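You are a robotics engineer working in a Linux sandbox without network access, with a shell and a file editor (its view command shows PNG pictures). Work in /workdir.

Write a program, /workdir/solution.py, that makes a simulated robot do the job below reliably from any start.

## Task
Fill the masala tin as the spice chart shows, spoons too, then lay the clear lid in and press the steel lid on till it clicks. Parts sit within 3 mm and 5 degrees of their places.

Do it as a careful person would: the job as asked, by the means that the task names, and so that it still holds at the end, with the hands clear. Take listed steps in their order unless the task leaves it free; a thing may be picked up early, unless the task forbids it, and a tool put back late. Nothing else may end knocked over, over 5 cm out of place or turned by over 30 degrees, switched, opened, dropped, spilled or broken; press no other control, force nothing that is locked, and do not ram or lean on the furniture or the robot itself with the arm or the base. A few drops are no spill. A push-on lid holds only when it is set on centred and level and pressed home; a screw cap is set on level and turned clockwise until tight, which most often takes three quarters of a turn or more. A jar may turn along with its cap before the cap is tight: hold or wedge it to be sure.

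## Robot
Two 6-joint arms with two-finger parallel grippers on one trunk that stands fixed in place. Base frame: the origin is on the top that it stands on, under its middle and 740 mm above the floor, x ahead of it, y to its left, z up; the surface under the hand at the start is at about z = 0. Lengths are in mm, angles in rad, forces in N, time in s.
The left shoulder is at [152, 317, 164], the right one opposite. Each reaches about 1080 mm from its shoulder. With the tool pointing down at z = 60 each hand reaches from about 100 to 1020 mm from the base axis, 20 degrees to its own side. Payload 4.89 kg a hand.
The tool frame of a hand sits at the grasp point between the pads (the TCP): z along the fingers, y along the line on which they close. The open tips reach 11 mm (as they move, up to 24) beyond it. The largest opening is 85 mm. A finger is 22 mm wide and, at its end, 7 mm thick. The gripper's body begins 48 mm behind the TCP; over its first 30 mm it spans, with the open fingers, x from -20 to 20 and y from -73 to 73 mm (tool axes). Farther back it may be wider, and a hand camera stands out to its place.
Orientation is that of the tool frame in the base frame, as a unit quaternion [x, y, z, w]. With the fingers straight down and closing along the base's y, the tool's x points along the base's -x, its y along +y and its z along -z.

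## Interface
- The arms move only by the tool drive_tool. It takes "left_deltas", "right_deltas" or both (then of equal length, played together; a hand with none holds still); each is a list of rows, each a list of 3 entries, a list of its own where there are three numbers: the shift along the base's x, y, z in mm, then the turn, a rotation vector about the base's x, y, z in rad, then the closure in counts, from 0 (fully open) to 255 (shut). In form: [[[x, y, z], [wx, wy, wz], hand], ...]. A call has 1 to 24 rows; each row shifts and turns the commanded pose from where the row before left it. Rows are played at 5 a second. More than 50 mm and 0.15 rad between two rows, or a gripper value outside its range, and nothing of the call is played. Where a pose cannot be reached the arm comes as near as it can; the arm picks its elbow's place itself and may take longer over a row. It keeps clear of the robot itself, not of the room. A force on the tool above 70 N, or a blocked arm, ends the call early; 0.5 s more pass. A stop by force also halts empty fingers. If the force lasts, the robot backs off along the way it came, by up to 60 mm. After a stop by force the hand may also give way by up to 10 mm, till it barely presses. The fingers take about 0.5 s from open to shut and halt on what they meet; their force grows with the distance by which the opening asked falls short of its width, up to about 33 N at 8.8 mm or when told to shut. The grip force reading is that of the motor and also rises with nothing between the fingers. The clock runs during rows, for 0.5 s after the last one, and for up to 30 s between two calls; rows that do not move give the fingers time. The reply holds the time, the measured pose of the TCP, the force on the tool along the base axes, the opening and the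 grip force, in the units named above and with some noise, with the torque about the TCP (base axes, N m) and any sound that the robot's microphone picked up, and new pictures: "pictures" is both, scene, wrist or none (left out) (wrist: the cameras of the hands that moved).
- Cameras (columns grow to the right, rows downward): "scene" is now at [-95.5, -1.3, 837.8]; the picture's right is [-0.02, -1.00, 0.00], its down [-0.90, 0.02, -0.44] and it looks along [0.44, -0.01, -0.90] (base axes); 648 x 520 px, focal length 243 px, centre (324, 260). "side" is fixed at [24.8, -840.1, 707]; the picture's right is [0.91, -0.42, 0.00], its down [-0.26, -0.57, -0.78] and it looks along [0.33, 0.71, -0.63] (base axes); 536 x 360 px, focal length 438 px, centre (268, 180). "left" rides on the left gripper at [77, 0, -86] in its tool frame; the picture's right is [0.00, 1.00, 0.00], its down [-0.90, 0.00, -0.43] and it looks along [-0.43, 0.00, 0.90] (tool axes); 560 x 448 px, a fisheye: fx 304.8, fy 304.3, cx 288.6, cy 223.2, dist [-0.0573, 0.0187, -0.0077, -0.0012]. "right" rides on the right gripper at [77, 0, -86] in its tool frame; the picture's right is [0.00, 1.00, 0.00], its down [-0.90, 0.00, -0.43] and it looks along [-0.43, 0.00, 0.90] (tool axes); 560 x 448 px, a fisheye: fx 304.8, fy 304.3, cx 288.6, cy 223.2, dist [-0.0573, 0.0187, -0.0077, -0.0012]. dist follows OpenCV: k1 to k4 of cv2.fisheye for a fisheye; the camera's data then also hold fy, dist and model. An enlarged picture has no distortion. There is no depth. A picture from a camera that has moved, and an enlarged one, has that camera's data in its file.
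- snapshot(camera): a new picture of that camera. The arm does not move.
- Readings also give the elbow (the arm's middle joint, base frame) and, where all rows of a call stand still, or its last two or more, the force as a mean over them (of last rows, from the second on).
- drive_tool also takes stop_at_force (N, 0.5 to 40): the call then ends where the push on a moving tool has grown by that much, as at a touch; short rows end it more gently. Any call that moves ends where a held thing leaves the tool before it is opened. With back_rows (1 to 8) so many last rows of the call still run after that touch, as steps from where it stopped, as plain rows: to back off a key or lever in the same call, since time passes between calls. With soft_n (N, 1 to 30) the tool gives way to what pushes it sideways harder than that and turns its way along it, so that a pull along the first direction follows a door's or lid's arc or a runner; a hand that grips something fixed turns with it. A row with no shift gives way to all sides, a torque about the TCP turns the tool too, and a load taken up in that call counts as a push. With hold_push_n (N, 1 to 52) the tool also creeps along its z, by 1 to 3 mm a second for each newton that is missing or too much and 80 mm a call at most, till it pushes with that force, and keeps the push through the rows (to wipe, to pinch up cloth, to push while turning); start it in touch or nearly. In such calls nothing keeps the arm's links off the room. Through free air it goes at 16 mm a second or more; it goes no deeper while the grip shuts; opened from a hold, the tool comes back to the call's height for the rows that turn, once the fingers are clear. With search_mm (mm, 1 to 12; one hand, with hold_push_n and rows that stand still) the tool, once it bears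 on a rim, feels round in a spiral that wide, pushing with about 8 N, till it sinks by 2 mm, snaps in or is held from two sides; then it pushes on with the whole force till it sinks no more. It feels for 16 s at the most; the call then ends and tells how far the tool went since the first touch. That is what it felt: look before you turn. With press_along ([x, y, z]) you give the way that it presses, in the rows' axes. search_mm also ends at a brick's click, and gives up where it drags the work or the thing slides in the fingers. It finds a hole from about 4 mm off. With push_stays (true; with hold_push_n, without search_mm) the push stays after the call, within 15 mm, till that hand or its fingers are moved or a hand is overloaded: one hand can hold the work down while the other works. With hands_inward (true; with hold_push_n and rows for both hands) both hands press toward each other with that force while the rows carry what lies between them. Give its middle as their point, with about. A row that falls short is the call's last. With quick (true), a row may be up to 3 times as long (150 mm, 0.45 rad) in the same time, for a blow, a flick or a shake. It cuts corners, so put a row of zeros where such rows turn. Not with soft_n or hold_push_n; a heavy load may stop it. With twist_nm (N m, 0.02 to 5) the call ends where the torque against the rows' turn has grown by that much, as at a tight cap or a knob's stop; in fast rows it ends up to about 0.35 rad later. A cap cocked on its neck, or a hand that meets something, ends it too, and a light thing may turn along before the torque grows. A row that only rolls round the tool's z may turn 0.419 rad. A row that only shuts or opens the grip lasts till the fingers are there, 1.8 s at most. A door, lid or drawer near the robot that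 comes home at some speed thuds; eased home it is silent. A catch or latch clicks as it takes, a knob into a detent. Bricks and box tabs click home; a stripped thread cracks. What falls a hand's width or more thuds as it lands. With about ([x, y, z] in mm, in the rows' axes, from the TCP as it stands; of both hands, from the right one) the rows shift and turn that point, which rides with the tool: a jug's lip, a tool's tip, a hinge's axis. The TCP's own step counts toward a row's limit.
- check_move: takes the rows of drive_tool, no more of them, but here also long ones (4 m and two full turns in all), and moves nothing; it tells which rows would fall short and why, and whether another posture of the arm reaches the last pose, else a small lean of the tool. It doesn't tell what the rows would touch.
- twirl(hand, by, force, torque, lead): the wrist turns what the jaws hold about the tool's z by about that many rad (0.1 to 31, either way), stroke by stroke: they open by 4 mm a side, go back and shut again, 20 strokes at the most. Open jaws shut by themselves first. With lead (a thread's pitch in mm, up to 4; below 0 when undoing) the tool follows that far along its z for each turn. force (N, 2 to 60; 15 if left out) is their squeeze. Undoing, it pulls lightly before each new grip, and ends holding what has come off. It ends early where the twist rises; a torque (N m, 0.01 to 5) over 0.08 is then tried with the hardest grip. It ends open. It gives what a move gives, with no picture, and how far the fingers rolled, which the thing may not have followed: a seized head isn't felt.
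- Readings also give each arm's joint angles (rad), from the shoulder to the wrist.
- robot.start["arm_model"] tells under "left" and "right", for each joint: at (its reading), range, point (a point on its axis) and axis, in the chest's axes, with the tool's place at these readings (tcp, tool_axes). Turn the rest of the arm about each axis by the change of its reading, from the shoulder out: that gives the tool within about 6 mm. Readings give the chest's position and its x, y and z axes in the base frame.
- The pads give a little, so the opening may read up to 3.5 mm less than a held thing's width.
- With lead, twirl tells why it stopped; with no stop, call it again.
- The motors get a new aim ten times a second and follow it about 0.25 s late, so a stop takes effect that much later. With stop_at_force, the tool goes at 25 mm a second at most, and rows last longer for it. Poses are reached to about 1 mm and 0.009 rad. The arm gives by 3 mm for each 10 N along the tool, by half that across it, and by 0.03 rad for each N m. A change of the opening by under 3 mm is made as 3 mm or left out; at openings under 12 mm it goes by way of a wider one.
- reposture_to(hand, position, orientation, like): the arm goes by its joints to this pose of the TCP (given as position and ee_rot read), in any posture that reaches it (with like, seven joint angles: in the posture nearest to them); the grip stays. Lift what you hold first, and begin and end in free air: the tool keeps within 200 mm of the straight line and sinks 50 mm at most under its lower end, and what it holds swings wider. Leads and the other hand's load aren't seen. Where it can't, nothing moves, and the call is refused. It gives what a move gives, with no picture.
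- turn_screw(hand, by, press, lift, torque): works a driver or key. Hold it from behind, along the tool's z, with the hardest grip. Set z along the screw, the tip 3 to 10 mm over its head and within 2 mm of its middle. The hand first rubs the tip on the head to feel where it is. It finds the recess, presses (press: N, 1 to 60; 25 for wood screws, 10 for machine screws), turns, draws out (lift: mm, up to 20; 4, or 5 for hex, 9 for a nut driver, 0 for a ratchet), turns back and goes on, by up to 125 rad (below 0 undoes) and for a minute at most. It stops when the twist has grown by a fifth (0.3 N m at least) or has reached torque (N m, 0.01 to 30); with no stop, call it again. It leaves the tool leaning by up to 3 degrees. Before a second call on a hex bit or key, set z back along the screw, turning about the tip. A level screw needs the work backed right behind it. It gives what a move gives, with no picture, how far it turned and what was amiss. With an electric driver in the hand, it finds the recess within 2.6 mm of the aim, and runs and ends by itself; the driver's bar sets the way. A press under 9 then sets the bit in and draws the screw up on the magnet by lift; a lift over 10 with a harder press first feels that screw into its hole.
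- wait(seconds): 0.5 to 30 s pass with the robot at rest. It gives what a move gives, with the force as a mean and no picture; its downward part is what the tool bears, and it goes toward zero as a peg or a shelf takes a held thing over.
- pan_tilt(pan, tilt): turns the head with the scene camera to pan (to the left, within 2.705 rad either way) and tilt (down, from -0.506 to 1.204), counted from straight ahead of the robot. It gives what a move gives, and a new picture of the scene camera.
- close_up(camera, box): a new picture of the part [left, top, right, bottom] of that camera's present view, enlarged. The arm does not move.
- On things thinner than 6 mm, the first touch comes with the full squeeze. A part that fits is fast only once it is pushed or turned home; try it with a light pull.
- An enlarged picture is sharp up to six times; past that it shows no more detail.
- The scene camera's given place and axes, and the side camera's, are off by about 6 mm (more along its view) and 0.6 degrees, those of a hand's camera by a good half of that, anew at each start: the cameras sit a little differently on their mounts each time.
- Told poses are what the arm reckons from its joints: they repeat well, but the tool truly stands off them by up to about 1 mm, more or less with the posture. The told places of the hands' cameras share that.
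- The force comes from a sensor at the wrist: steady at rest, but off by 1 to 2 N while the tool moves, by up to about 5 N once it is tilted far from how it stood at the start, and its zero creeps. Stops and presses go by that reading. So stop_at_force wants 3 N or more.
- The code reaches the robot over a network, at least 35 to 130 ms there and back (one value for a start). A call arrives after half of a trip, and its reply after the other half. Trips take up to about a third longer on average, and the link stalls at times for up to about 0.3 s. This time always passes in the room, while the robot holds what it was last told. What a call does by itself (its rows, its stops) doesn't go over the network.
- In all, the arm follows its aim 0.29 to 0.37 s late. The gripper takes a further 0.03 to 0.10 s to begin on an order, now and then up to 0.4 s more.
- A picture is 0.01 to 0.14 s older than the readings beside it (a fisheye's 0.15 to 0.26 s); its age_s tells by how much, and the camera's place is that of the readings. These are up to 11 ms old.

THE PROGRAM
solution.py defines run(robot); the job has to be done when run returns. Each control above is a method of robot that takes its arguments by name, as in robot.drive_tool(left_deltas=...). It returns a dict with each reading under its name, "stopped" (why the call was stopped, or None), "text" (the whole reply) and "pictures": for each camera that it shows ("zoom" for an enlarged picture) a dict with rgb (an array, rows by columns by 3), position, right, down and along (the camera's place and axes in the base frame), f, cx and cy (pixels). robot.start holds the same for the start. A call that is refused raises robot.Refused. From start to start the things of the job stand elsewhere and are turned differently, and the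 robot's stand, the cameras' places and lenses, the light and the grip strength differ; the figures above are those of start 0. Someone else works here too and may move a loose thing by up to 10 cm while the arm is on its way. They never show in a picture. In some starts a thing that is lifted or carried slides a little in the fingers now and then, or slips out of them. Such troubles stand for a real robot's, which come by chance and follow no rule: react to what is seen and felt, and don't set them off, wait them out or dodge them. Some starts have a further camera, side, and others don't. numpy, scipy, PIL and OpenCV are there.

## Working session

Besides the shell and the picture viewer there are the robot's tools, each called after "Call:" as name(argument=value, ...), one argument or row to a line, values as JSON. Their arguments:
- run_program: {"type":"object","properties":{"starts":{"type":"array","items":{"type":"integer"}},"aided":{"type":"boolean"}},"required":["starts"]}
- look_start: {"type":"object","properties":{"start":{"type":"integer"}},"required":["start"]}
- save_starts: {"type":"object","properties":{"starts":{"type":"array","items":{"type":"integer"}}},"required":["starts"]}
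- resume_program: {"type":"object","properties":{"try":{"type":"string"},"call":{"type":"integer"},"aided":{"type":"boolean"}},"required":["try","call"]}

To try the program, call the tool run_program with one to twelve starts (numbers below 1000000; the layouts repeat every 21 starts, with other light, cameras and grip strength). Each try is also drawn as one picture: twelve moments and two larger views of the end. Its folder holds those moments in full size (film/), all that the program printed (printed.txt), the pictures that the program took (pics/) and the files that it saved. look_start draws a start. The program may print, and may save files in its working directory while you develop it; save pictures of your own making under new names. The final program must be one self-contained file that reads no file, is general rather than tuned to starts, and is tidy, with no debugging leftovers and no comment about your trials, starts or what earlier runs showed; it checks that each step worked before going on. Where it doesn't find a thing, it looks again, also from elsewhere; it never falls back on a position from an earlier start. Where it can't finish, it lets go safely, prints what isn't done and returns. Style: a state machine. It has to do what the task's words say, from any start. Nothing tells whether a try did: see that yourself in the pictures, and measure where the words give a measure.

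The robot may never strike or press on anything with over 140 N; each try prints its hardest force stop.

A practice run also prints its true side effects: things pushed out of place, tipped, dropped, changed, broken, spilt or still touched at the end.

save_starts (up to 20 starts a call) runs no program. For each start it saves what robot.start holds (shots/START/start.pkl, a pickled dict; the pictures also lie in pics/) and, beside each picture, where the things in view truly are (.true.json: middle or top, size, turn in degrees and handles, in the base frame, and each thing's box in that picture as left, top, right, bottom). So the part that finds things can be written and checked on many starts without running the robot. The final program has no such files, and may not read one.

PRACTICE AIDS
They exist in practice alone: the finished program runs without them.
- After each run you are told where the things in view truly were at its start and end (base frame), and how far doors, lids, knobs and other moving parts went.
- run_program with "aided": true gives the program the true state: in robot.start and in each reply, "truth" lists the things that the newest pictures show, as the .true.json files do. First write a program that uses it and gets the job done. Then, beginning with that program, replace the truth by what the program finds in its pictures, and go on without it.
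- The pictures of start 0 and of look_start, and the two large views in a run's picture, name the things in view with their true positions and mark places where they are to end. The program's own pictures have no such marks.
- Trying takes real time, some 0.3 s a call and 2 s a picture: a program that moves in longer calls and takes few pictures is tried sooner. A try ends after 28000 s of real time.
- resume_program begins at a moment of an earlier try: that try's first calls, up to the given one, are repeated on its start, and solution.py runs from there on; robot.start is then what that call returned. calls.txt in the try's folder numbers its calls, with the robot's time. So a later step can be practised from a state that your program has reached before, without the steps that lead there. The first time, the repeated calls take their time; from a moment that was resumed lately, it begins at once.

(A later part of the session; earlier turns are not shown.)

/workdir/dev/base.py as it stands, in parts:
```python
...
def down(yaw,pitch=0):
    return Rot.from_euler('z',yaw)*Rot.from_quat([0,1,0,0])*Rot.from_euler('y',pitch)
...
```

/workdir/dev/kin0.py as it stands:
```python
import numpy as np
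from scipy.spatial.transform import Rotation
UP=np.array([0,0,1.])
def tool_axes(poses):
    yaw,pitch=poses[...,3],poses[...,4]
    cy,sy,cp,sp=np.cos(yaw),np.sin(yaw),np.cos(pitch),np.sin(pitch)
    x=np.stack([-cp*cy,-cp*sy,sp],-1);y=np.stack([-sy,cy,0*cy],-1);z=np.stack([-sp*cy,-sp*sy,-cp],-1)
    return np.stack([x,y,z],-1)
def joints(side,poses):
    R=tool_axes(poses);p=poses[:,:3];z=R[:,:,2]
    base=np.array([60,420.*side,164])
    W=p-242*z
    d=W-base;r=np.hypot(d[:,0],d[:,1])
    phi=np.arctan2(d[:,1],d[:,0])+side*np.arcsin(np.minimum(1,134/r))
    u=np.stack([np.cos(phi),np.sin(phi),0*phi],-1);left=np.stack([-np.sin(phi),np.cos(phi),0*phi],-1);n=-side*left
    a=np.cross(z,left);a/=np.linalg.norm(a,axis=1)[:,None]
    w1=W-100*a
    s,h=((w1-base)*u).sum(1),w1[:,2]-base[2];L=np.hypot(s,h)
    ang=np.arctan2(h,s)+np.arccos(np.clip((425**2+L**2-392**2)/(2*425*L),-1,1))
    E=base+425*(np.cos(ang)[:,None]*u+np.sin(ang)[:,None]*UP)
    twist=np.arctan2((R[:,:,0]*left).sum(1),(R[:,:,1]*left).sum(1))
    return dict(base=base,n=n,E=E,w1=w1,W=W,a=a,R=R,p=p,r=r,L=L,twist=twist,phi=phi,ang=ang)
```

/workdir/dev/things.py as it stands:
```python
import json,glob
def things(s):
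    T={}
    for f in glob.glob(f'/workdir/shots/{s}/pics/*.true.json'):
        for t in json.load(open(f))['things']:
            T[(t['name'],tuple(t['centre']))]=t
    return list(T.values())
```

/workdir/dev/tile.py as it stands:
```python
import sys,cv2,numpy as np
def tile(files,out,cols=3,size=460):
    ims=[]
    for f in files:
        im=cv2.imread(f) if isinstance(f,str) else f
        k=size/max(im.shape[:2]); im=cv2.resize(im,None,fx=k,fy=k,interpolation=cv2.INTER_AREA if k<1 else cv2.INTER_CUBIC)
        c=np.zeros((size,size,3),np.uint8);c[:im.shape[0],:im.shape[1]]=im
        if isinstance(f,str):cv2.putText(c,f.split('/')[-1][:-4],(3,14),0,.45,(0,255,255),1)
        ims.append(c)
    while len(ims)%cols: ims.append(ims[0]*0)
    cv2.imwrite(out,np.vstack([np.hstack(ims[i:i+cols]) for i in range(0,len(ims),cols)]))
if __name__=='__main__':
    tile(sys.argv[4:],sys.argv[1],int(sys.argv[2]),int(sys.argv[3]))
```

View /workdir/start0/pics/000_scene.png

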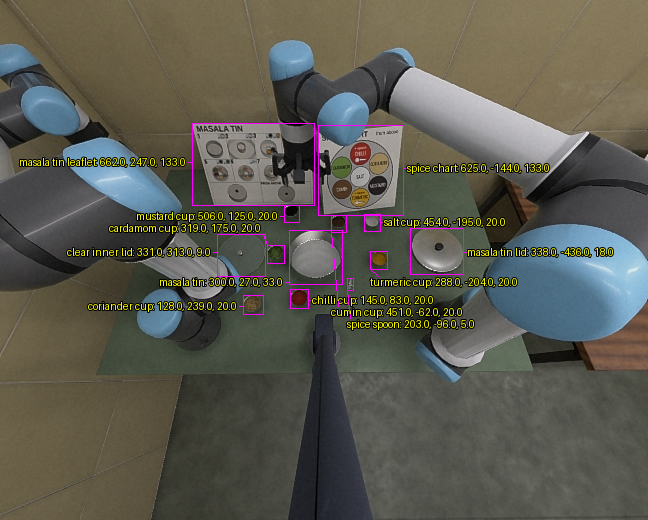

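```bash
cd /workdir; ls runs/004_start5/pics runs/005_start5/pics runs/006_start0/pics runs/008_start0/pics runs/009_start0/pics | grep png | tr '\n' ' '; python3 dev/tile.py v/t.png 4 400 $(ls runs/006_start0/pics/*zoom.png | head -12)
```

```text
000_left.png 000_right.png 000_scene.png 000_side.png 002_scene.png 003_zoom.png 000_left.png 000_right.png 000_scene.png 000_side.png 002_scene.png 003_zoom.png 004_zoom.png 005_zoom.png 006_zoom.png 007_zoom.png 000_left.png 000_right.png 000_scene.png 000_side.png 002_right.png 003_zoom.png 005_right.png 006_zoom.png 010_right.png 011_zoom.png 015_right.png 016_zoom.png 018_right.png 019_zoom.png 020_side.png 021_zoom.png 023_left.png 024_zoom.png 027_left.png 000_left.png 000_right.png 000_scene.png 000_side.png 001_scene.png 005_scene.png 006_zoom.png 008_scene.png 009_zoom.png 011_scene.png 012_zoom.png 014_scene.png 015_zoom.png 017_scene.png 018_zoom.png 061_right.png 062_zoom.png 063_right.png 064_zoom.png 065_right.png 066_zoom.png 067_right.png 068_zoom.png 000_left.png 000_right.png 000_scene.png 000_side.png 012_scene.png 013_right.png 014_zoom.png 015_side.png 016_zoom.png 021_scene.png 029_side.png 030_zoom.png 033_scene.png 034_right.png 035_zoom.png 036_side.png 037_zoom.png 041_scene.png 046_scene.png 049_scene.png 050_right.png 051_zoom.png 052_side.png 053_zoom.png 059_scene.png 
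```

View /workdir/v/t.png

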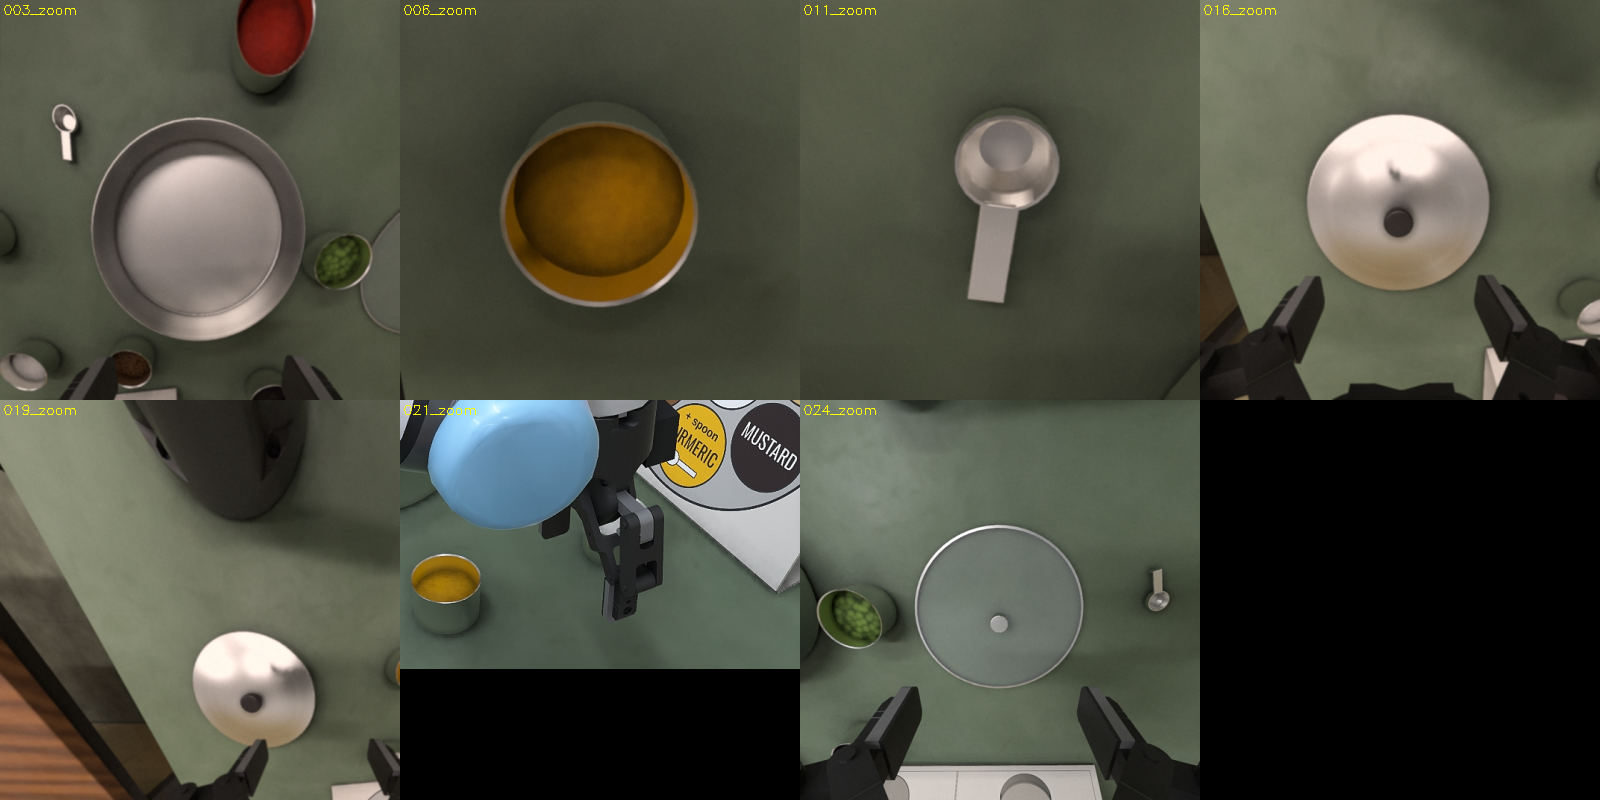

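View /workdir/runs/004_start5/pics/003_zoom.png

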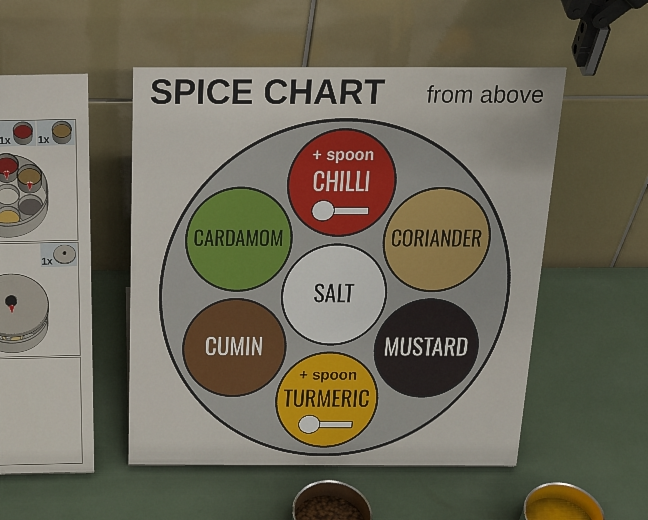

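```bash
cd /workdir; python3 dev/tile.py v/t.png 3 640 runs/005_start5/pics/00[3-7]_zoom.png runs/008_start0/pics/006_zoom.png
```

```text
(no output)
```

View /workdir/v/t.png

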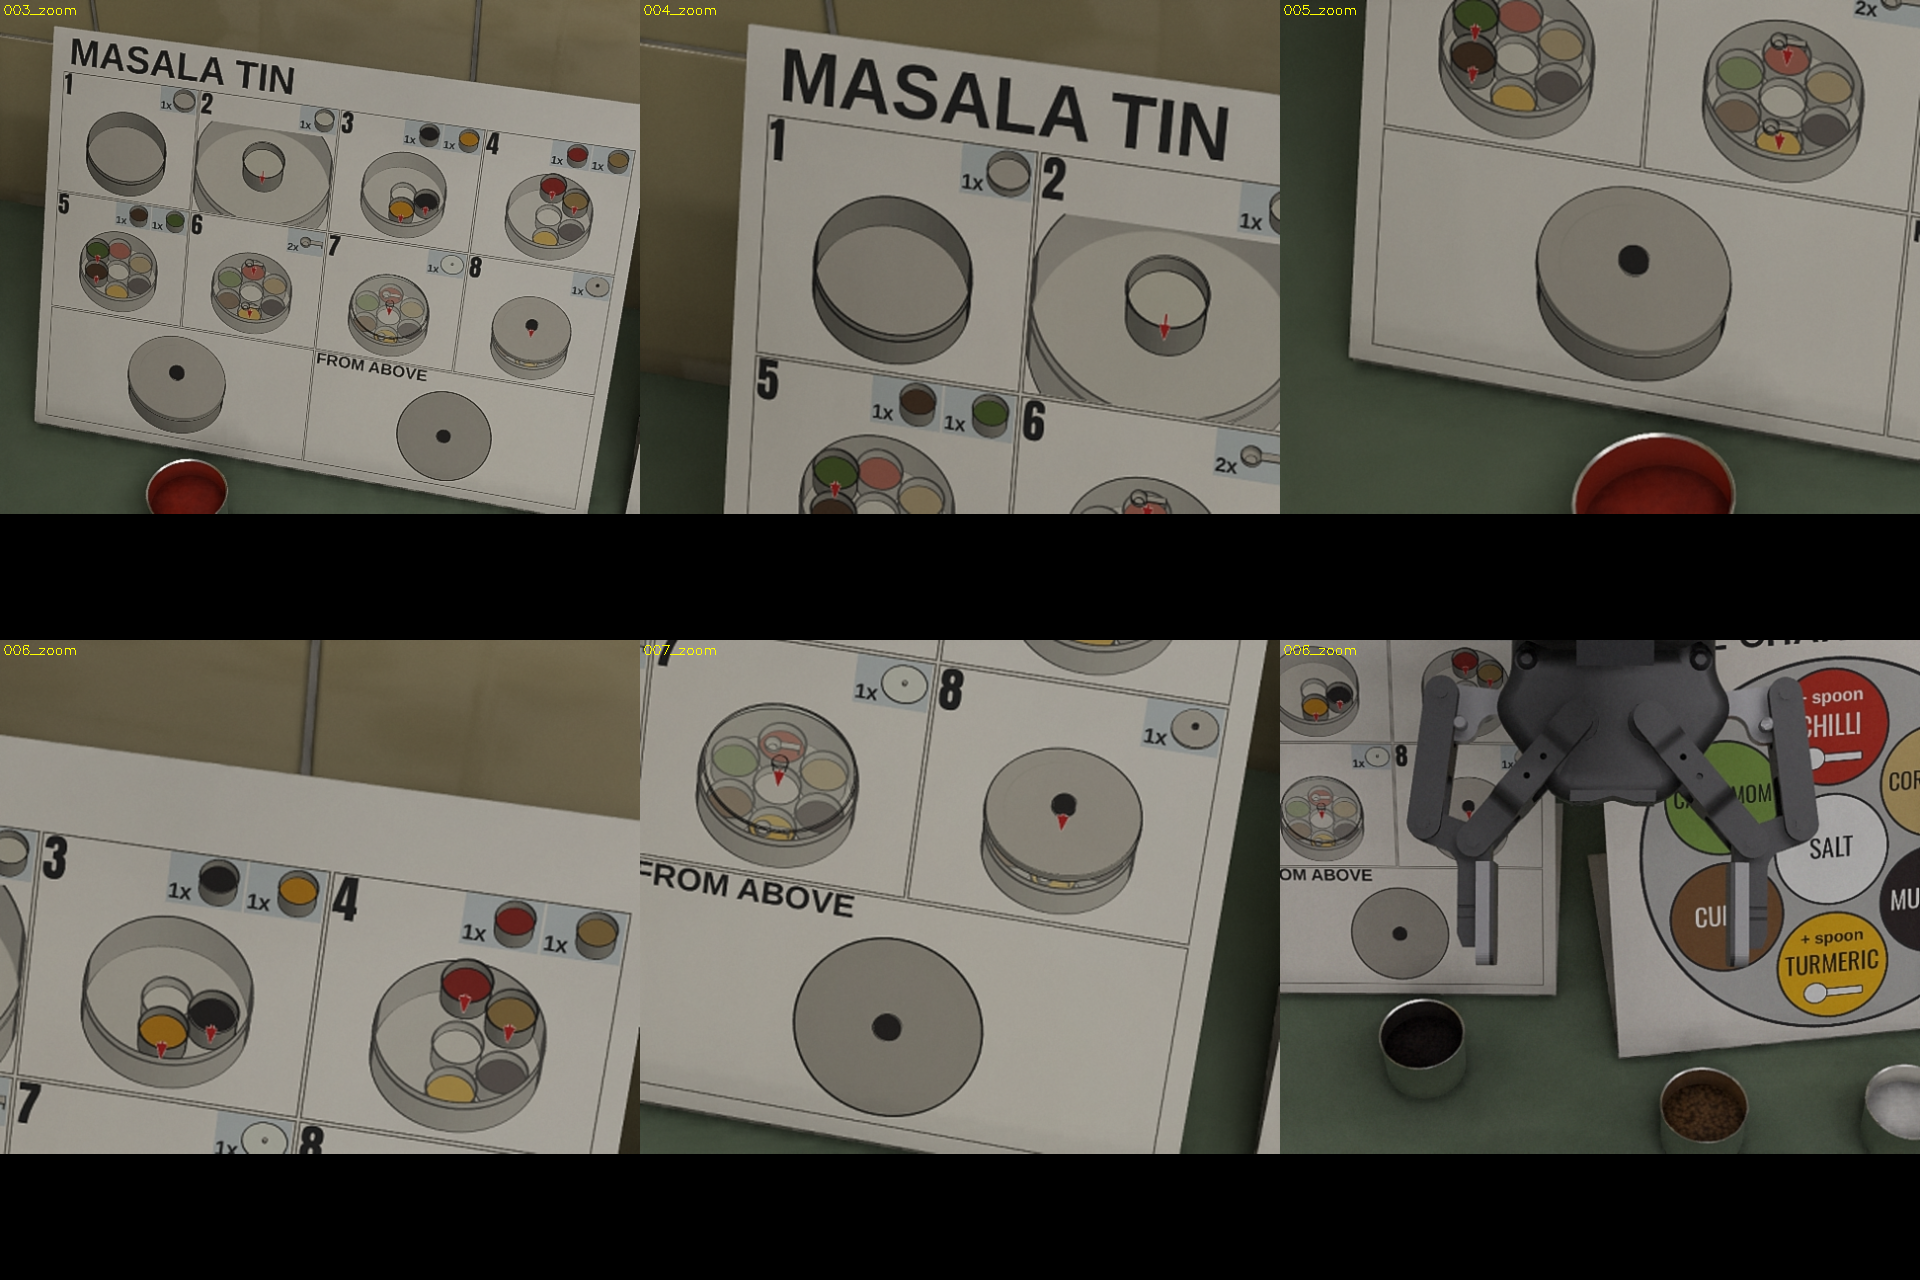

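```bash
cd /workdir; python3 dev/fitself.py 2>&1 | head -34; python3 - <<'E'
import pickle,numpy as np,cv2,sys
sys.path.insert(0,'dev')
from tile import tile
ims=[]
for s in (0,1,4,6,11,13,16,18,25,30,33,38):
    st=pickle.load(open(f'shots/{s}/start.pkl','rb'))
    im=st['pictures']['scene']['rgb'];ims.append(im[...,::-1].copy())
tile(ims,'v/t.png',4,480)
print({k:(v if not hasattr(v,'shape') or v.size<9 else v.shape) for k,v in st['pictures']['left'].items()})
print([k for k in st])
E
```

```text
(23734, 49) 479
[[2.99, -3.04], [2.92, -3.14], [-3.03, -3.1], [2.97, 3.13], [3.04, -3.0], [3.08, -3.06], [-2.84, 3.1], [3.01, -3.06], [3.04, -3.02], [2.98, -3.08], [3.1, -2.92], [-2.95, 3.05]]
('tip', 'base') min ok 21.6  p 39.3 explains 13 only 0
('tip', 'flange') min ok 20.2  p 32.2 explains 15 only 0
('tip', 'housing') min ok 18.2  p 25.1 explains 28 only 0
('tip', 'upper') min ok 30.4  p 39.0 explains 28 only 1
('tip', 'pole') min ok -10.6  p 25.3 explains 39 only 0
('tip', 'foot') min ok -12.7  p 0.3 explains 25 only 0
('tip', 'bracket') min ok -30.3  p -18.6 explains 8 only 1
('link', 'housing') min ok 3.3  p 26.3 explains 84 only 0
('link', 'pole') min ok -0.4  p 11.9 explains 45 only 11
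('link', 'foot') min ok 1.5  p 11.4 explains 15 only 0
('link', 'bracket') min ok -37.2  p -16.0 explains 18 only 0
('body', 'pole') min ok -0.3  p 12.1 explains 53 only 2
('body', 'foot') min ok 26.1  p 39.3 explains 15 only 0
('body', 'bracket') min ok -29.5  p -4.6 explains 12 only 0
('cam', 'base') min ok 25.2  p 36.5 explains 40 only 0
('cam', 'housing') min ok 2.7  p 13.1 explains 93 only 0
('cam', 'upper') min ok 21.4  p 30.3 explains 89 only 5
('cam', 'pole') min ok -14.3  p -1.8 explains 32 only 12
('cam', 'bracket') min ok -33.5  p -3.0 explains 4 only 0
('w3', 'pole') min ok -5.8  p 5.1 explains 51 only 1
('w3', 'bracket') min ok 9.5  p 30.9 explains 0 only 0
('w2', 'pole') min ok -13.7  p -3.9 explains 64 only 0
('w1', 'base') min ok 35.4  p 37.5 explains 161 only 0
('w1', 'pole') min ok -0.9  p 9.5 explains 32 only 0
unexplained 22
[(('link', 'upper'), 44), (('link', 'housing'), 32)]
[(('link', 'upper'), 44), (('link', 'housing'), 33)]
[(('link', 'pole'), 15), (('tip', 'foot'), 20)]
[(('tip', 'upper'), 61), (('tip', 'housing'), 48)]
[(('tip', 'pole'), 26), (('tip', 'foot'), 5)]
[(('link', 'pole'), 18), (('link', 'bracket'), -4)]
[(('link', 'upper'), 52), (('link', 'housing'), 42)]
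{'position': array([418.9, 584.9, 387.3]), 'right': array([-8.e-04,  1.e+00, -1.e-04]), 'down': array([9.021e-01, 8.000e-04, 4.315e-01]), 'along': array([ 4.315e-01,  3.000e-04, -9.021e-01]), 'f': 304.8, 'cx': 288.6, 'cy': 223.2, 'fy': 304.3, 'dist': array([-0.0573,  0.0187, -0.0077, -0.0012]), 'model': 'fisheye', 'age_s': 0.16, 'rgb': (448, 560, 3)}
['stopped', 'text', 'time_s', 'left_position', 'left_ee_rot', 'left_force', 'left_wrist_torque', 'left_grip_width', 'left_gripper_force', 'left_joint angles', 'left_elbow', 'right_position', 'right_ee_rot', 'right_force', 'right_wrist_torque', 'right_grip_width', 'right_gripper_force', 'right_joint angles', 'right_elbow', 'chest position', 'chest axes', 'head pan, tilt', 'pictures', 'arm_model']
```

View /workdir/v/t.png

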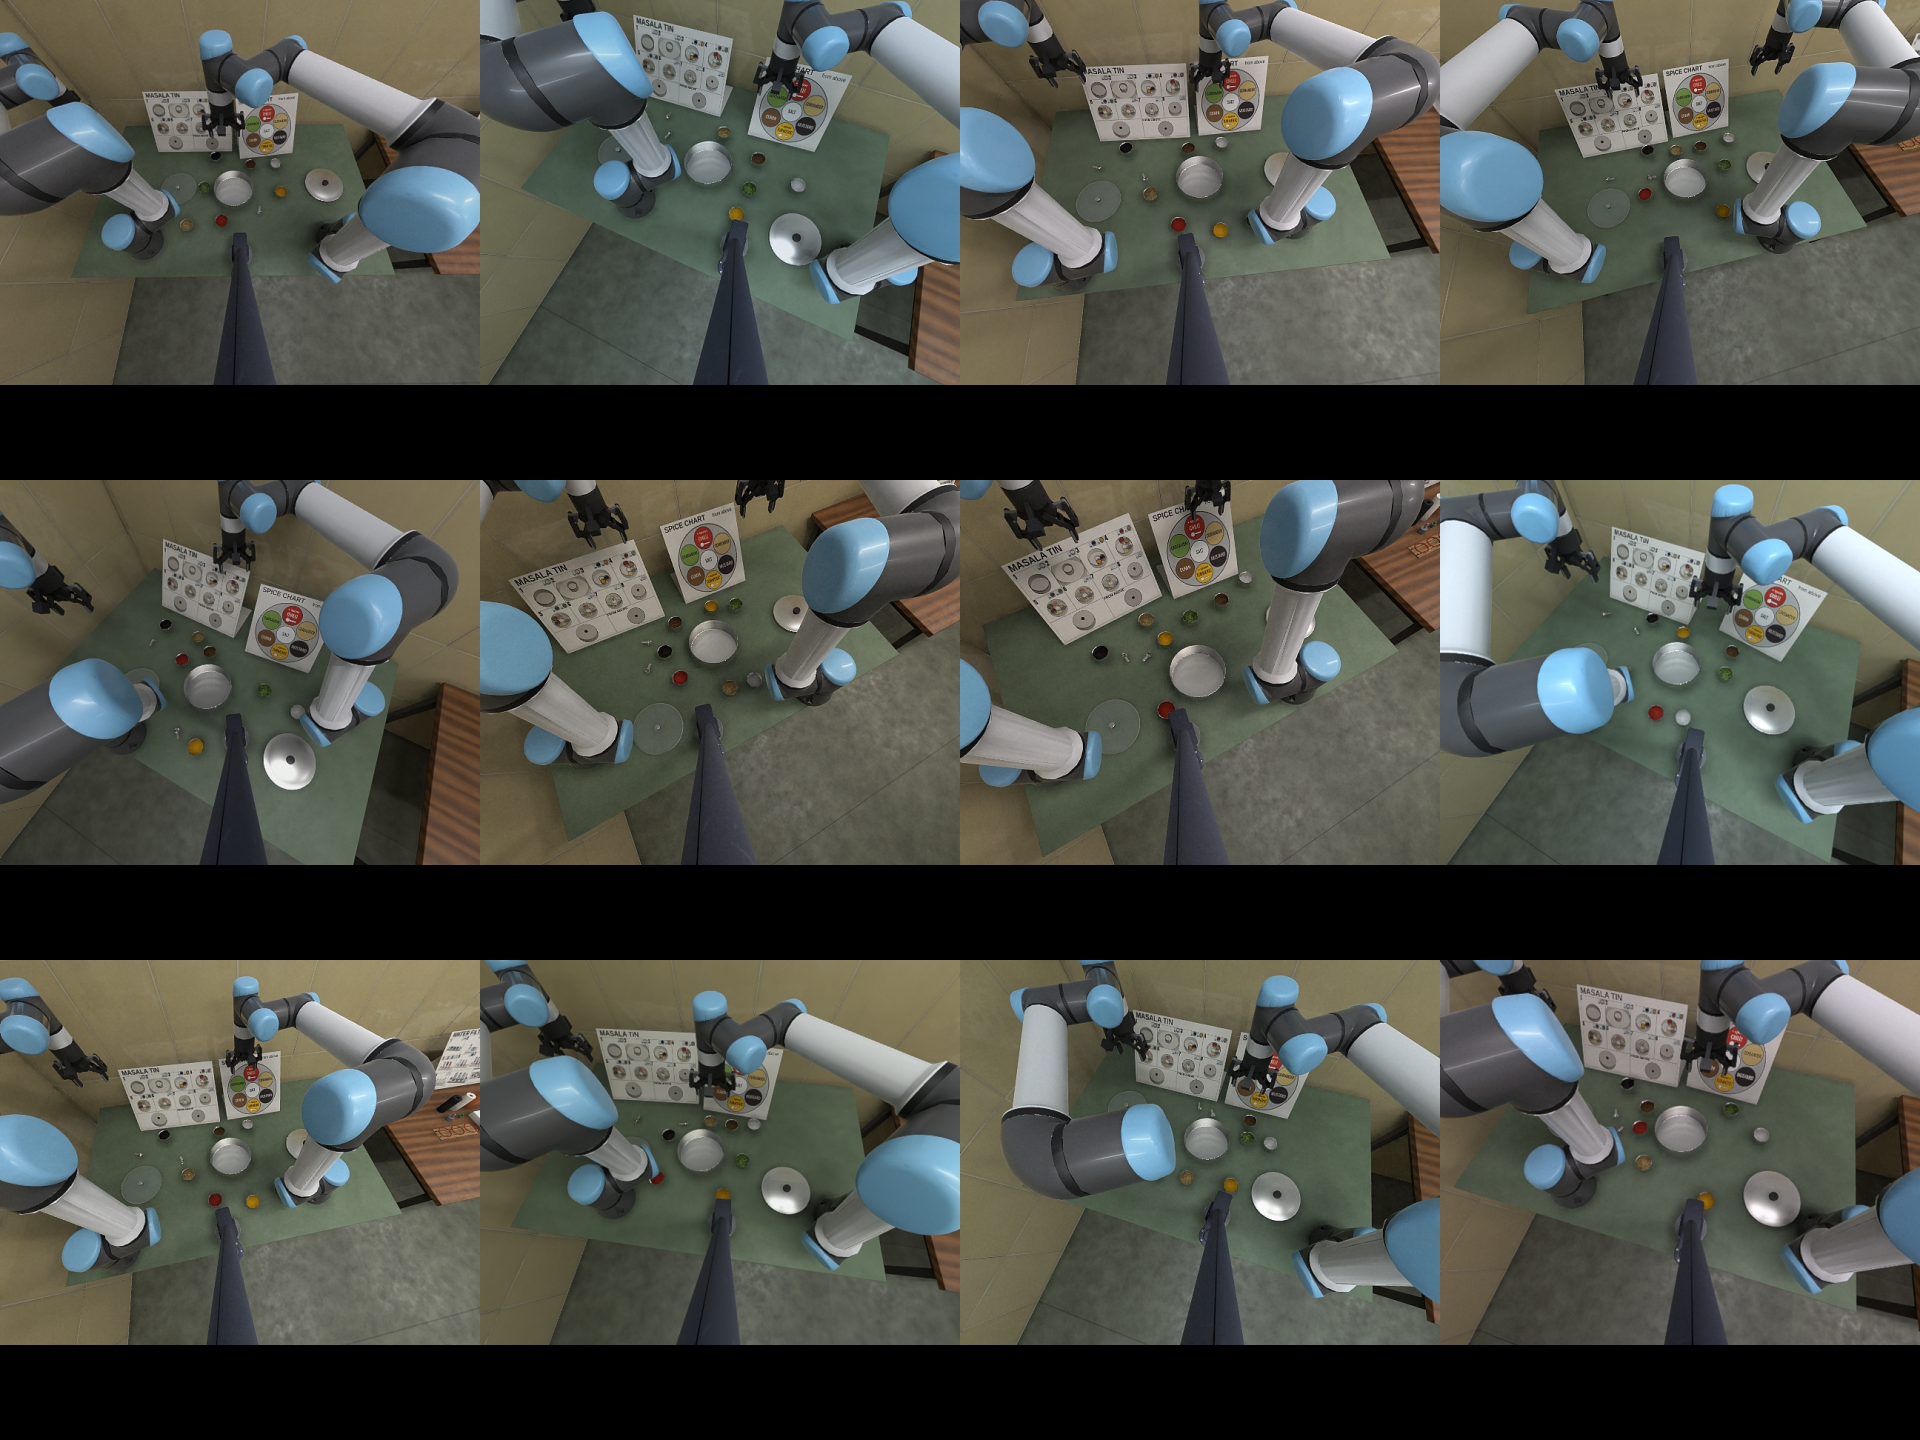

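```bash
cd /workdir; cat > src/1_geometry.py <<'E'
"""Fills a masala tin as its spice chart shows, lays the clear lid in and presses the steel lid on.

Lengths are in mm, angles in rad. A pose is [x, y, z, yaw, pitch]: the fingers always close along a
level line, and with pitch 0 they point straight down.
"""
from dataclasses import dataclass, field, replace
from itertools import product

import cv2
import numpy as np
from scipy import ndimage
from scipy.optimize import least_squares, linear_sum_assignment, minimize
from scipy.signal import fftconvolve
from scipy.spatial.transform import Rotation


class Trouble(Exception):
    """A step did not work."""


# ---------------------------------------------------------------------------------- geometry

UP = np.array([0.0, 0.0, 1.0])


def heading(angle):
    """The level unit vector at this angle from the base's x."""
    return np.stack([np.cos(angle), np.sin(angle), np.zeros_like(angle)], -1)


def bearing(vector):
    return np.arctan2(vector[..., 1], vector[..., 0])


def wrap(angle):
    return (angle + np.pi) % (2 * np.pi) - np.pi


def around(count):
    return np.arange(count) * 2 * np.pi / count


def length(vector):
    return np.sqrt(np.einsum("...i,...i", vector, vector))


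def apart(a, b):
    """The level distance between two points."""
    return np.hypot(a[..., 0] - b[..., 0], a[..., 1] - b[..., 1])


def to_segment(points, start, end):
    along = end - start
    share = np.clip(((points - start) * along).sum(-1) / (along * along).sum(-1), 0, 1)
    return length(points - start - share[..., None] * along)


def tool_axes(poses):
    """The tool's x, y and z as the columns of a matrix."""
    ahead, pitch = heading(poses[..., 3]), poses[..., 4, None]
    x = np.sin(pitch) * UP - np.cos(pitch) * ahead
    z = -np.cos(pitch) * UP - np.sin(pitch) * ahead
    return np.stack([x, np.cross(z, x), z], -1)


def shifted(poses, shift):
    moved = np.array(poses, float)
    moved[..., :3] += shift
    return moved


def backed_off(poses, distance):
    return shifted(poses, -np.asarray(distance)[..., None] * tool_axes(poses)[..., 2])


def steps_along(path, step, turn):
    """Poses along a chain of poses, without its first, at most a step and a turn apart."""
    poses = []
    for a, b in zip(path, path[1:]):
        count = int(max(length(b[:3] - a[:3]) / step, length(b[3:] - a[3:]) / turn)) + 1
        poses.append(np.linspace(a, b, count + 1)[1:])
    return np.concatenate(poses)


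# ---------------------------------------------------------------------------------- the robot's body

SIDES = {"left": 1, "right": -1}
WIDE_OPEN = 85.0
FINGER_HALF_WIDTH = 11.0
FINGER_THICKNESS = {0: 7.5, 6: 7.5, 10: 13.5, 19: 13.5, 28: 13.5, 38: 13.5, 44: 26, 51: 32}  # by height
UPPER_ARM, FOREARM, WRIST_OFFSET, WRIST_LINK, WRIST_TO_TCP = 425, 392, 134, 100, 242
MAST = [(np.array(a, float), np.array(b, float), radius) for a, b, radius in (
    ([-10, 0, 0], [-100, 0, 800], 32), ([0, 0, -20], [0, 0, 15], 60), ([-100, 0, 95], [55, 0, 95], 22))]


def tip_reach(opening):
    """How far the fingertips stand beyond the TCP."""
    return np.interp(opening, [0, 20, 40, 58, 70, WIDE_OPEN], [24, 23.8, 22, 18.8, 16, 11])


def finger_points(opening):
    """Points on the fingers' surfaces, in the tool frame."""
    outline = list(FINGER_THICKNESS.items()) + [(0, 0), (12, 0), (24, 0), (38, 0)]
    return np.array([[x * FINGER_HALF_WIDTH, side * (opening / 2 + out), tip_reach(opening) - height]
                     for x, side, (height, out) in product((-1, 0, 1), (-1, 1), outline)])


def hand_spheres(opening):
    """Spheres round the gripper's links, body and camera: rows of centre (tool frame) and radius."""
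    links = [[0, side * y, z, 18] for side in (-1, 1) for y, z in (
        (19 + opening / 2, -38), (35 + 0.3 * opening, -55), (50 + opening / 10, -75))]
    return np.array(links + [[0, 0, -z, 40] for z in (88, 112, 136, 160)] + [[72, 0, -95, 26]], float)


class Skeleton:
    """One arm's links for a batch of poses, with the elbow up."""

    def __init__(self, hand, poses):
        poses = np.atleast_2d(poses)
        self.tcp, self.axes = poses[:, :3], tool_axes(poses)
        side, pointing = SIDES[hand], self.axes[..., 2]
        shoulder = np.tile([60.0, 420 * side, 164], (len(poses), 1))
        wrist = self.tcp - WRIST_TO_TCP * pointing
        radius, towards = apart(wrist, shoulder), bearing(wrist - shoulder)
        self.pan = towards + side * np.arcsin(np.minimum(1, WRIST_OFFSET / radius))
        ahead, leftward = heading(self.pan), heading(self.pan + np.pi / 2)
        offset = -side * leftward
        link = np.cross(pointing, leftward)
        link /= length(link)[:, None]
        bend = wrist - WRIST_LINK * link
        out, rise = ((bend - shoulder) * ahead).sum(1), bend[:, 2] - shoulder[:, 2]
        span = np.hypot(out, rise)
        cosine = (UPPER_ARM ** 2 + span ** 2 - FOREARM ** 2) / (2 * UPPER_ARM * span)
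        lift = (np.arctan2(rise, out) + np.arccos(np.clip(cosine, -1, 1)))[:, None]
        elbow = shoulder + UPPER_ARM * (np.cos(lift) * ahead + np.sin(lift) * UP)
        twist = np.abs(self.pan - poses[:, 3])
        self.in_reach = ((radius > WRIST_OFFSET + 30) & (span < UPPER_ARM + FOREARM - 25)
                         & (np.abs(towards) < 2.4) & ((np.pi - twist) * np.cos(poses[:, 4]) > 0.15))
        self.links = {
            "base": (shoulder - 200 * UP, shoulder + 20 * UP, 65),
            "housing": (shoulder + 38 * offset, shoulder + 158 * offset, 62),
            "upper arm": (shoulder + 138 * offset, elbow + 138 * offset, 58),
            "elbow": (elbow + 158 * offset, elbow, 62),
            "forearm": (elbow, bend - 127 * offset, 48),
            "wrist 1": (bend - 147 * offset, bend - 7 * offset, 42),
            "wrist 2": (bend - 15 * link, bend + 110 * link, 42),
            "wrist 3": (wrist - 20 * pointing, wrist + 70 * pointing, 42)}

    def from_tool(self, points):
        return self.tcp[:, None] + points @ self.axes.transpose(0, 2, 1)

    def spheres(self, *names):
        """Centres and radii of spheres strung along these links."""
        centres = [np.linspace(*self.links[name][:2], 5, axis=1) for name in names]
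        return np.concatenate(centres, 1), np.repeat([self.links[name][2] for name in names], 5)

    def capsules(self, opening):
        """The whole arm at its first pose, as rows of start, end and radius."""
        y, tip = opening / 2 + 7, tip_reach(opening) - 6
        parts = [([0, 0, -88], [0, 0, -170], 42), ([30, 0, -110], [72, 0, -95], 26)]
        for side in (-1, 1):
            parts += [([0, side * y, tip], [0, side * y, -30], 14),
                      ([0, side * (y + 8), -38], [0, side * 50, -80], 22),
                      ([0, side * y, -38], [0, 0, -75], 22)]
        hand = [(*self.from_tool(np.array([a, b], float))[0], radius) for a, b, radius in parts]
        return [(a[0], b[0], radius) for a, b, radius in self.links.values()] + hand
E
cat > src/2_world.py <<'E'


# ---------------------------------------------------------------------------------- the things

@dataclass(frozen=True)
class Kind:
    """A round part: its solid as rings (inner radius, outer radius, top) and its rim (radius, height)."""
    name: str
    rings: tuple
    rim: tuple

    @property
    def radius(self):
        return max(ring[1] for ring in self.rings)

    @property
    def height(self):
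        return max(ring[2] for ring in self.rings)


TIN_FLOOR, SPICE_TOP, RING_RADIUS, BOWL_OFFSET = 4.0, 24.0, 61.0, 11.0
TIN = Kind("tin", ((93.5, 95, 66), (0, 95, TIN_FLOOR)), (94.3, 66))
CUP = Kind("cup", ((28, 29, 40), (0, 29, SPICE_TOP)), (28.5, 40))
SPOON = Kind("spoon", ((0, 21, 10),), (9.7, 10))
CLEAR_LID = Kind("clear lid", ((0, 90.5, 4), (0, 8, 18)), (89.5, 3))
STEEL_LID = Kind("steel lid", ((0, 99, 18), (0, 14, 36)), (99, 10))


@dataclass(eq=False)
class Thing:
    """A part, the middle of its underside and, for a spoon, where its handle points."""
    kind: Kind
    place: np.ndarray
    yaw: float = 0.0
    spice: str = ""
    colours: list = field(default_factory=list)

    def __str__(self):
        return f"{self.spice} {self.kind.name}".strip()

    def distance(self, points):
        radius, height = apart(points, self.place), points[..., 2] - self.place[2]
        nearest = np.inf
        for inner, outer, top in self.kind.rings:
            beside = np.maximum(inner - radius, radius - outer) if inner else radius - outer
            above = height - top
            outside = np.hypot(np.maximum(beside, 0), np.maximum(above, 0))
            nearest = np.minimum(nearest, outside + np.minimum(np.maximum(beside, above), 0))
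        return nearest

    def outline(self):
        """Points round the part's widest ring."""
        _, radius, top = self.kind.rings[0]
        ring = self.place + radius * heading(around(int(10 + radius / 4)))
        return np.concatenate([ring, ring + top * UP])


@dataclass(eq=False)
class Board:
    """A sheet on a stand that leans back: the middle of its lower edge, and the way its back points."""
    HEIGHT, DEPTH, LEAN = 265.0, 193.0, 0.61
    width: float
    foot: np.ndarray
    yaw: float

    def point(self, right, up):
        """The place on the sheet so far to the right of its middle and so far up from its lower edge."""
        slope = np.sin(self.LEAN) * heading(self.yaw) + np.cos(self.LEAN) * UP
        return self.foot + np.multiply.outer(right, heading(self.yaw - np.pi / 2)) + np.multiply.outer(up, slope)

    def distance(self, points):
        deep, right = (points - self.foot) @ heading(self.yaw), (points - self.foot) @ heading(self.yaw - np.pi / 2)
        before = points[..., 2] * np.sin(self.LEAN) - deep * np.cos(self.LEAN)
        beside = np.abs(right) - self.width / 2
        facing = np.maximum.reduce([before, -deep, deep - self.DEPTH, points[..., 2] - self.HEIGHT])
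        return np.hypot(np.maximum(beside, 0), np.maximum(facing, 0)) + np.minimum(np.maximum(beside, facing), 0)


@dataclass(eq=False)
class Table:
    """The table's top: the way it faces, and its near right and far left corners along its own axes."""
    WALL_GAP = 90.0
    yaw: float
    low: np.ndarray
    high: np.ndarray

    def own(self, points):
        return points @ heading(self.yaw + np.array([0, np.pi / 2])).T

    def inset(self, points):
        own = self.own(points)
        return np.minimum(own - self.low, self.high - own).min(-1)

    def distance(self, points):
        """To the walls that stand beyond its far and left edges."""
        return (self.high + self.WALL_GAP - self.own(points)).min(-1)


class World:
    """What the robot knows of its surroundings."""

    def __init__(self):
        self.table, self.boards, self.things, self.arms = None, [], [], []

    def all(self, kind):
        return [thing for thing in self.things if thing.kind is kind]

    def room(self, points, skip=()):
        """How far points are from the walls, the boards and the things."""
        gaps = [self.table.distance(points)] + [board.distance(points) - 8 for board in self.boards]
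        return np.min(gaps + [thing.distance(points) for thing in self.things if thing not in skip], 0)

    def margins(self, arm, poses, opening, load=None, skip=()):
        """For each pose, the room left to the surroundings and the room left to the robot itself.

        load holds points of a carried thing in the tool frame.
        """
        body = Skeleton(arm.hand, poses)
        count = len(body.tcp)
        solid = finger_points(opening) if load is None else np.concatenate([finger_points(opening), load])
        spheres = hand_spheres(opening)
        solid, hand = body.from_tool(solid), body.from_tool(spheres[:, :3])
        wrist, wrist_radii = body.spheres("wrist 1", "wrist 2", "wrist 3")
        upper, upper_radii = body.spheres("upper arm", "elbow", "forearm")
        front, front_radii = np.concatenate([hand, wrist], 1), np.r_[spheres[:, 3], wrist_radii]
        whole, whole_radii = np.concatenate([front, upper], 1), np.r_[front_radii, upper_radii]

        room = [self.room(solid, skip), self.room(front, skip) - front_radii,
                self.room(upper, self.things) - upper_radii, front[..., 2] - front_radii + 8]
        own = [np.where(body.in_reach, np.inf, -100.0).reshape(count, 1)]
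        for name in ("base", "housing", "upper arm"):
            start, end, radius = body.links[name]
            own.append(to_segment(solid, start[:, None], end[:, None]) - radius - 22)
            own.append(to_segment(front, start[:, None], end[:, None]) - front_radii - radius - 32)
        for start, end, radius in MAST:
            own.append(to_segment(solid, start, end) - radius)
            own.append(to_segment(whole, start, end) - whole_radii - radius)
        for other in self.arms:
            if other is not arm:
                for start, end, radius in other.capsules()[:10]:
                    own.append(to_segment(whole, start, end) - whole_radii - radius - 35)
                own.append(to_segment(solid, *other.capsules()[0][:2]) - 90)
        return np.concatenate(room, 1).min(1), np.concatenate(own, 1).min(1)
E
cat > src/3_view.py <<'E'


# ---------------------------------------------------------------------------------- pictures

class View:
    """A picture with its camera, and a mask of what the robot itself does not hide."""

    def __init__(self, picture, capsules=()):
        self.picture = picture
        self.position = np.array(picture["position"], float)
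        self.axes = np.column_stack([picture[name] for name in ("right", "down", "along")])
        self.log = np.log(picture["rgb"].astype(np.float32) + 8)
        self.free = np.ones(self.log.shape[:2], np.uint8)
        for start, end, radius in capsules:
            self._mask(start, end, radius + 4)

    def _mask(self, start, end, radius):
        ring = heading(around(16))
        for centre in np.linspace(start, end, int(3 * length(end - start) / radius) + 2):
            sight, distance = centre - self.position, length(centre - self.position)
            if distance > radius + 5:
                across = np.linalg.svd(sight[None])[2][1:]
                pixels = self.project(centre + radius / np.sqrt(1 - (radius / distance) ** 2) * ring[:, :2] @ across)
                pixels = pixels[np.abs(pixels).max(1) < 9000]
                if len(pixels) > 2:
                    cv2.fillConvexPoly(self.free, cv2.convexHull(pixels.astype(np.int32)), 0)

    def project(self, points):
        """Columns and rows of points; those that the lens cannot see land far outside."""
        lens, local = self.picture, (points - self.position) @ self.axes
        off_axis = np.hypot(local[..., 0], local[..., 1]) + 1e-9
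        angle = np.arctan2(off_axis, local[..., 2])
        if lens.get("model") == "fisheye":
            spread = angle * np.polyval([*lens["dist"][::-1], 1], angle ** 2)
        else:
            spread = np.tan(angle)
        pixels = local[..., :2] * (spread / off_axis)[..., None] * [lens["f"], lens.get("fy", lens["f"])]
        return np.where(angle[..., None] < 1.3, pixels + [lens["cx"] - PIXEL_MIDDLE, lens["cy"] - PIXEL_MIDDLE], -1e4)

    def sample(self, points):
        """Log colours at a grid of points, and which of the points are in plain view."""
        pixels = self.project(points).astype(np.float32)
        colours = cv2.remap(self.log, pixels, None, cv2.INTER_LINEAR, borderMode=cv2.BORDER_REPLICATE)
        return colours, cv2.remap(self.free, pixels, None, cv2.INTER_NEAREST) > 0

    def sees(self, points):
        return self.sample(points[None])[1][0]

    def grain(self, point):
        """The size of a pixel at this point."""
        return length(point - self.position) / self.picture["f"]


PIXEL_MIDDLE = 0.5


def grid(low, high, pitch, height=0.0):
    """Points over a level rectangle; x runs along the first index."""
    x, y = (np.arange(low[axis], high[axis], pitch) for axis in (0, 1))
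    return np.stack(np.broadcast_arrays(x[:, None], y[None], height), -1).astype(float)


def tint(colours):
    """Log colours without their brightness."""
    return colours - colours.mean(-1, keepdims=True)


def table_colour(view):
    """The commonest colour of the surface before the robot."""
    colours, seen = view.sample(grid([0, -450], [550, 450], 10))
    colours = colours[seen]
    if len(colours) < 20:
        raise Trouble("the table is out of sight")
    colour = np.median(colours, 0)
    for width in (0.15, 0.08):
        offsets = length(tint(colours - colour))
        colour = np.median(colours[offsets <= max(width, np.percentile(offsets, 20))], 0)
    return colour


def find_table(view):
    """The rectangle round the patch of table colour that the robot stands on."""
    points = grid([-700, -1200], [1300, 1300], 5)
    colours, seen = view.sample(points)
    colour = table_colour(view)
    match = seen & (length(tint(cv2.GaussianBlur(colours, None, 1) - colour)) < 0.45 * length(tint(colour)))
    labels, _ = ndimage.label(ndimage.binary_opening(match, iterations=3))
    sizes = np.bincount(labels[apart(points, np.array([300, 0])) < 600])
    top = points[np.isin(labels, 1 + np.flatnonzero(sizes[1:] > 150))]
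    if len(top) < 5000:
        raise Trouble("the table is out of sight")
    hull = top[cv2.convexHull(top[:, :2].astype(np.float32), returnPoints=False)[:, 0]]
    tables = [Table(yaw, None, None) for yaw in np.radians(np.arange(-45, 45, 0.25))]
    table = min(tables, key=lambda table: np.ptp(table.own(hull), axis=0).prod())
    return replace(table, low=table.own(hull).min(0), high=table.own(hull).max(0))
E
cat > dev/load.py <<'E'
"""exec all src parts into this namespace"""
import glob,pickle,json,sys,os
sys.path.insert(0,'/workdir/dev')
for _f in sorted(glob.glob('/workdir/src/*.py')):
    exec(compile(open(_f).read(),_f,'exec'))
from things import things as true_things
from tile import tile
def shot(s): return pickle.load(open(f'/workdir/shots/{s}/start.pkl','rb'))
def pose_from(reply,h):
    A=Rotation.from_quat(reply[h+'_ee_rot']).as_matrix()
    return np.r_[reply[h+'_position'],np.arctan2(-A[0,1],A[1,1]),np.arctan2(A[2,0],-A[2,2])]
def caps_from(reply):
    return MAST+[c for h in SIDES for c in Skeleton(h,pose_from(reply,h)).capsules(reply[h+'_grip_width'])]
E
cat > dev/t_table.py <<'E'
from load import *
ims=[]
for s in range(40):
    st=shot(s);v=View(st['pictures']['scene'],caps_from(st))
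    t=find_table(v);T={x['name']:x for x in true_things(s)}
    print(s,'yaw %.1f'%np.degrees(t.yaw),'leaflet',T['masala tin leaflet']['yaw']+90,'tin',(T['masala tin']['yaw']+45)%90-45,'chart',T['spice chart']['yaw']+90,np.round(t.high-t.low),t.high.round(),'base->wall',t.distance(np.array([60,420,0.])).round(), length(tint(table_colour(v))).round(3))
    if s in(0,1,11,13,18,38):
        im=st['pictures']['scene']['rgb'][...,::-1].copy();im[v.free==0,2]=180
        A=heading(t.yaw+np.array([0,np.pi/2]))
        C=np.array([[t.low[0],t.low[1]],[t.low[0],t.high[1]],t.high,[t.high[0],t.low[1]]])@A
        cv2.polylines(im,[v.project(C).astype(np.int32)],1,(0,255,255),1);ims.append(im)
for c in('left','right'):
    v=View(st['pictures'][c],caps_from(st));im=st['pictures'][c]['rgb'][...,::-1].copy();im[v.free==0,2]=180;ims.append(im)
tile(ims,'v/t.png',4,480)
E
python3 dev/t_table.py
```

```text
Traceback (most recent call last):
  File "/workdir/dev/t_table.py", line 5, in <module>
    t=find_table(v);T={x['name']:x for x in true_things(s)}
  File "/workdir/src/3_view.py", line 85, in find_table
    colour = table_colour(view)
  File "/workdir/src/3_view.py", line 73, in table_colour
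    raise Trouble("the table is out of sight")
load.Trouble: the table is out of sight
```

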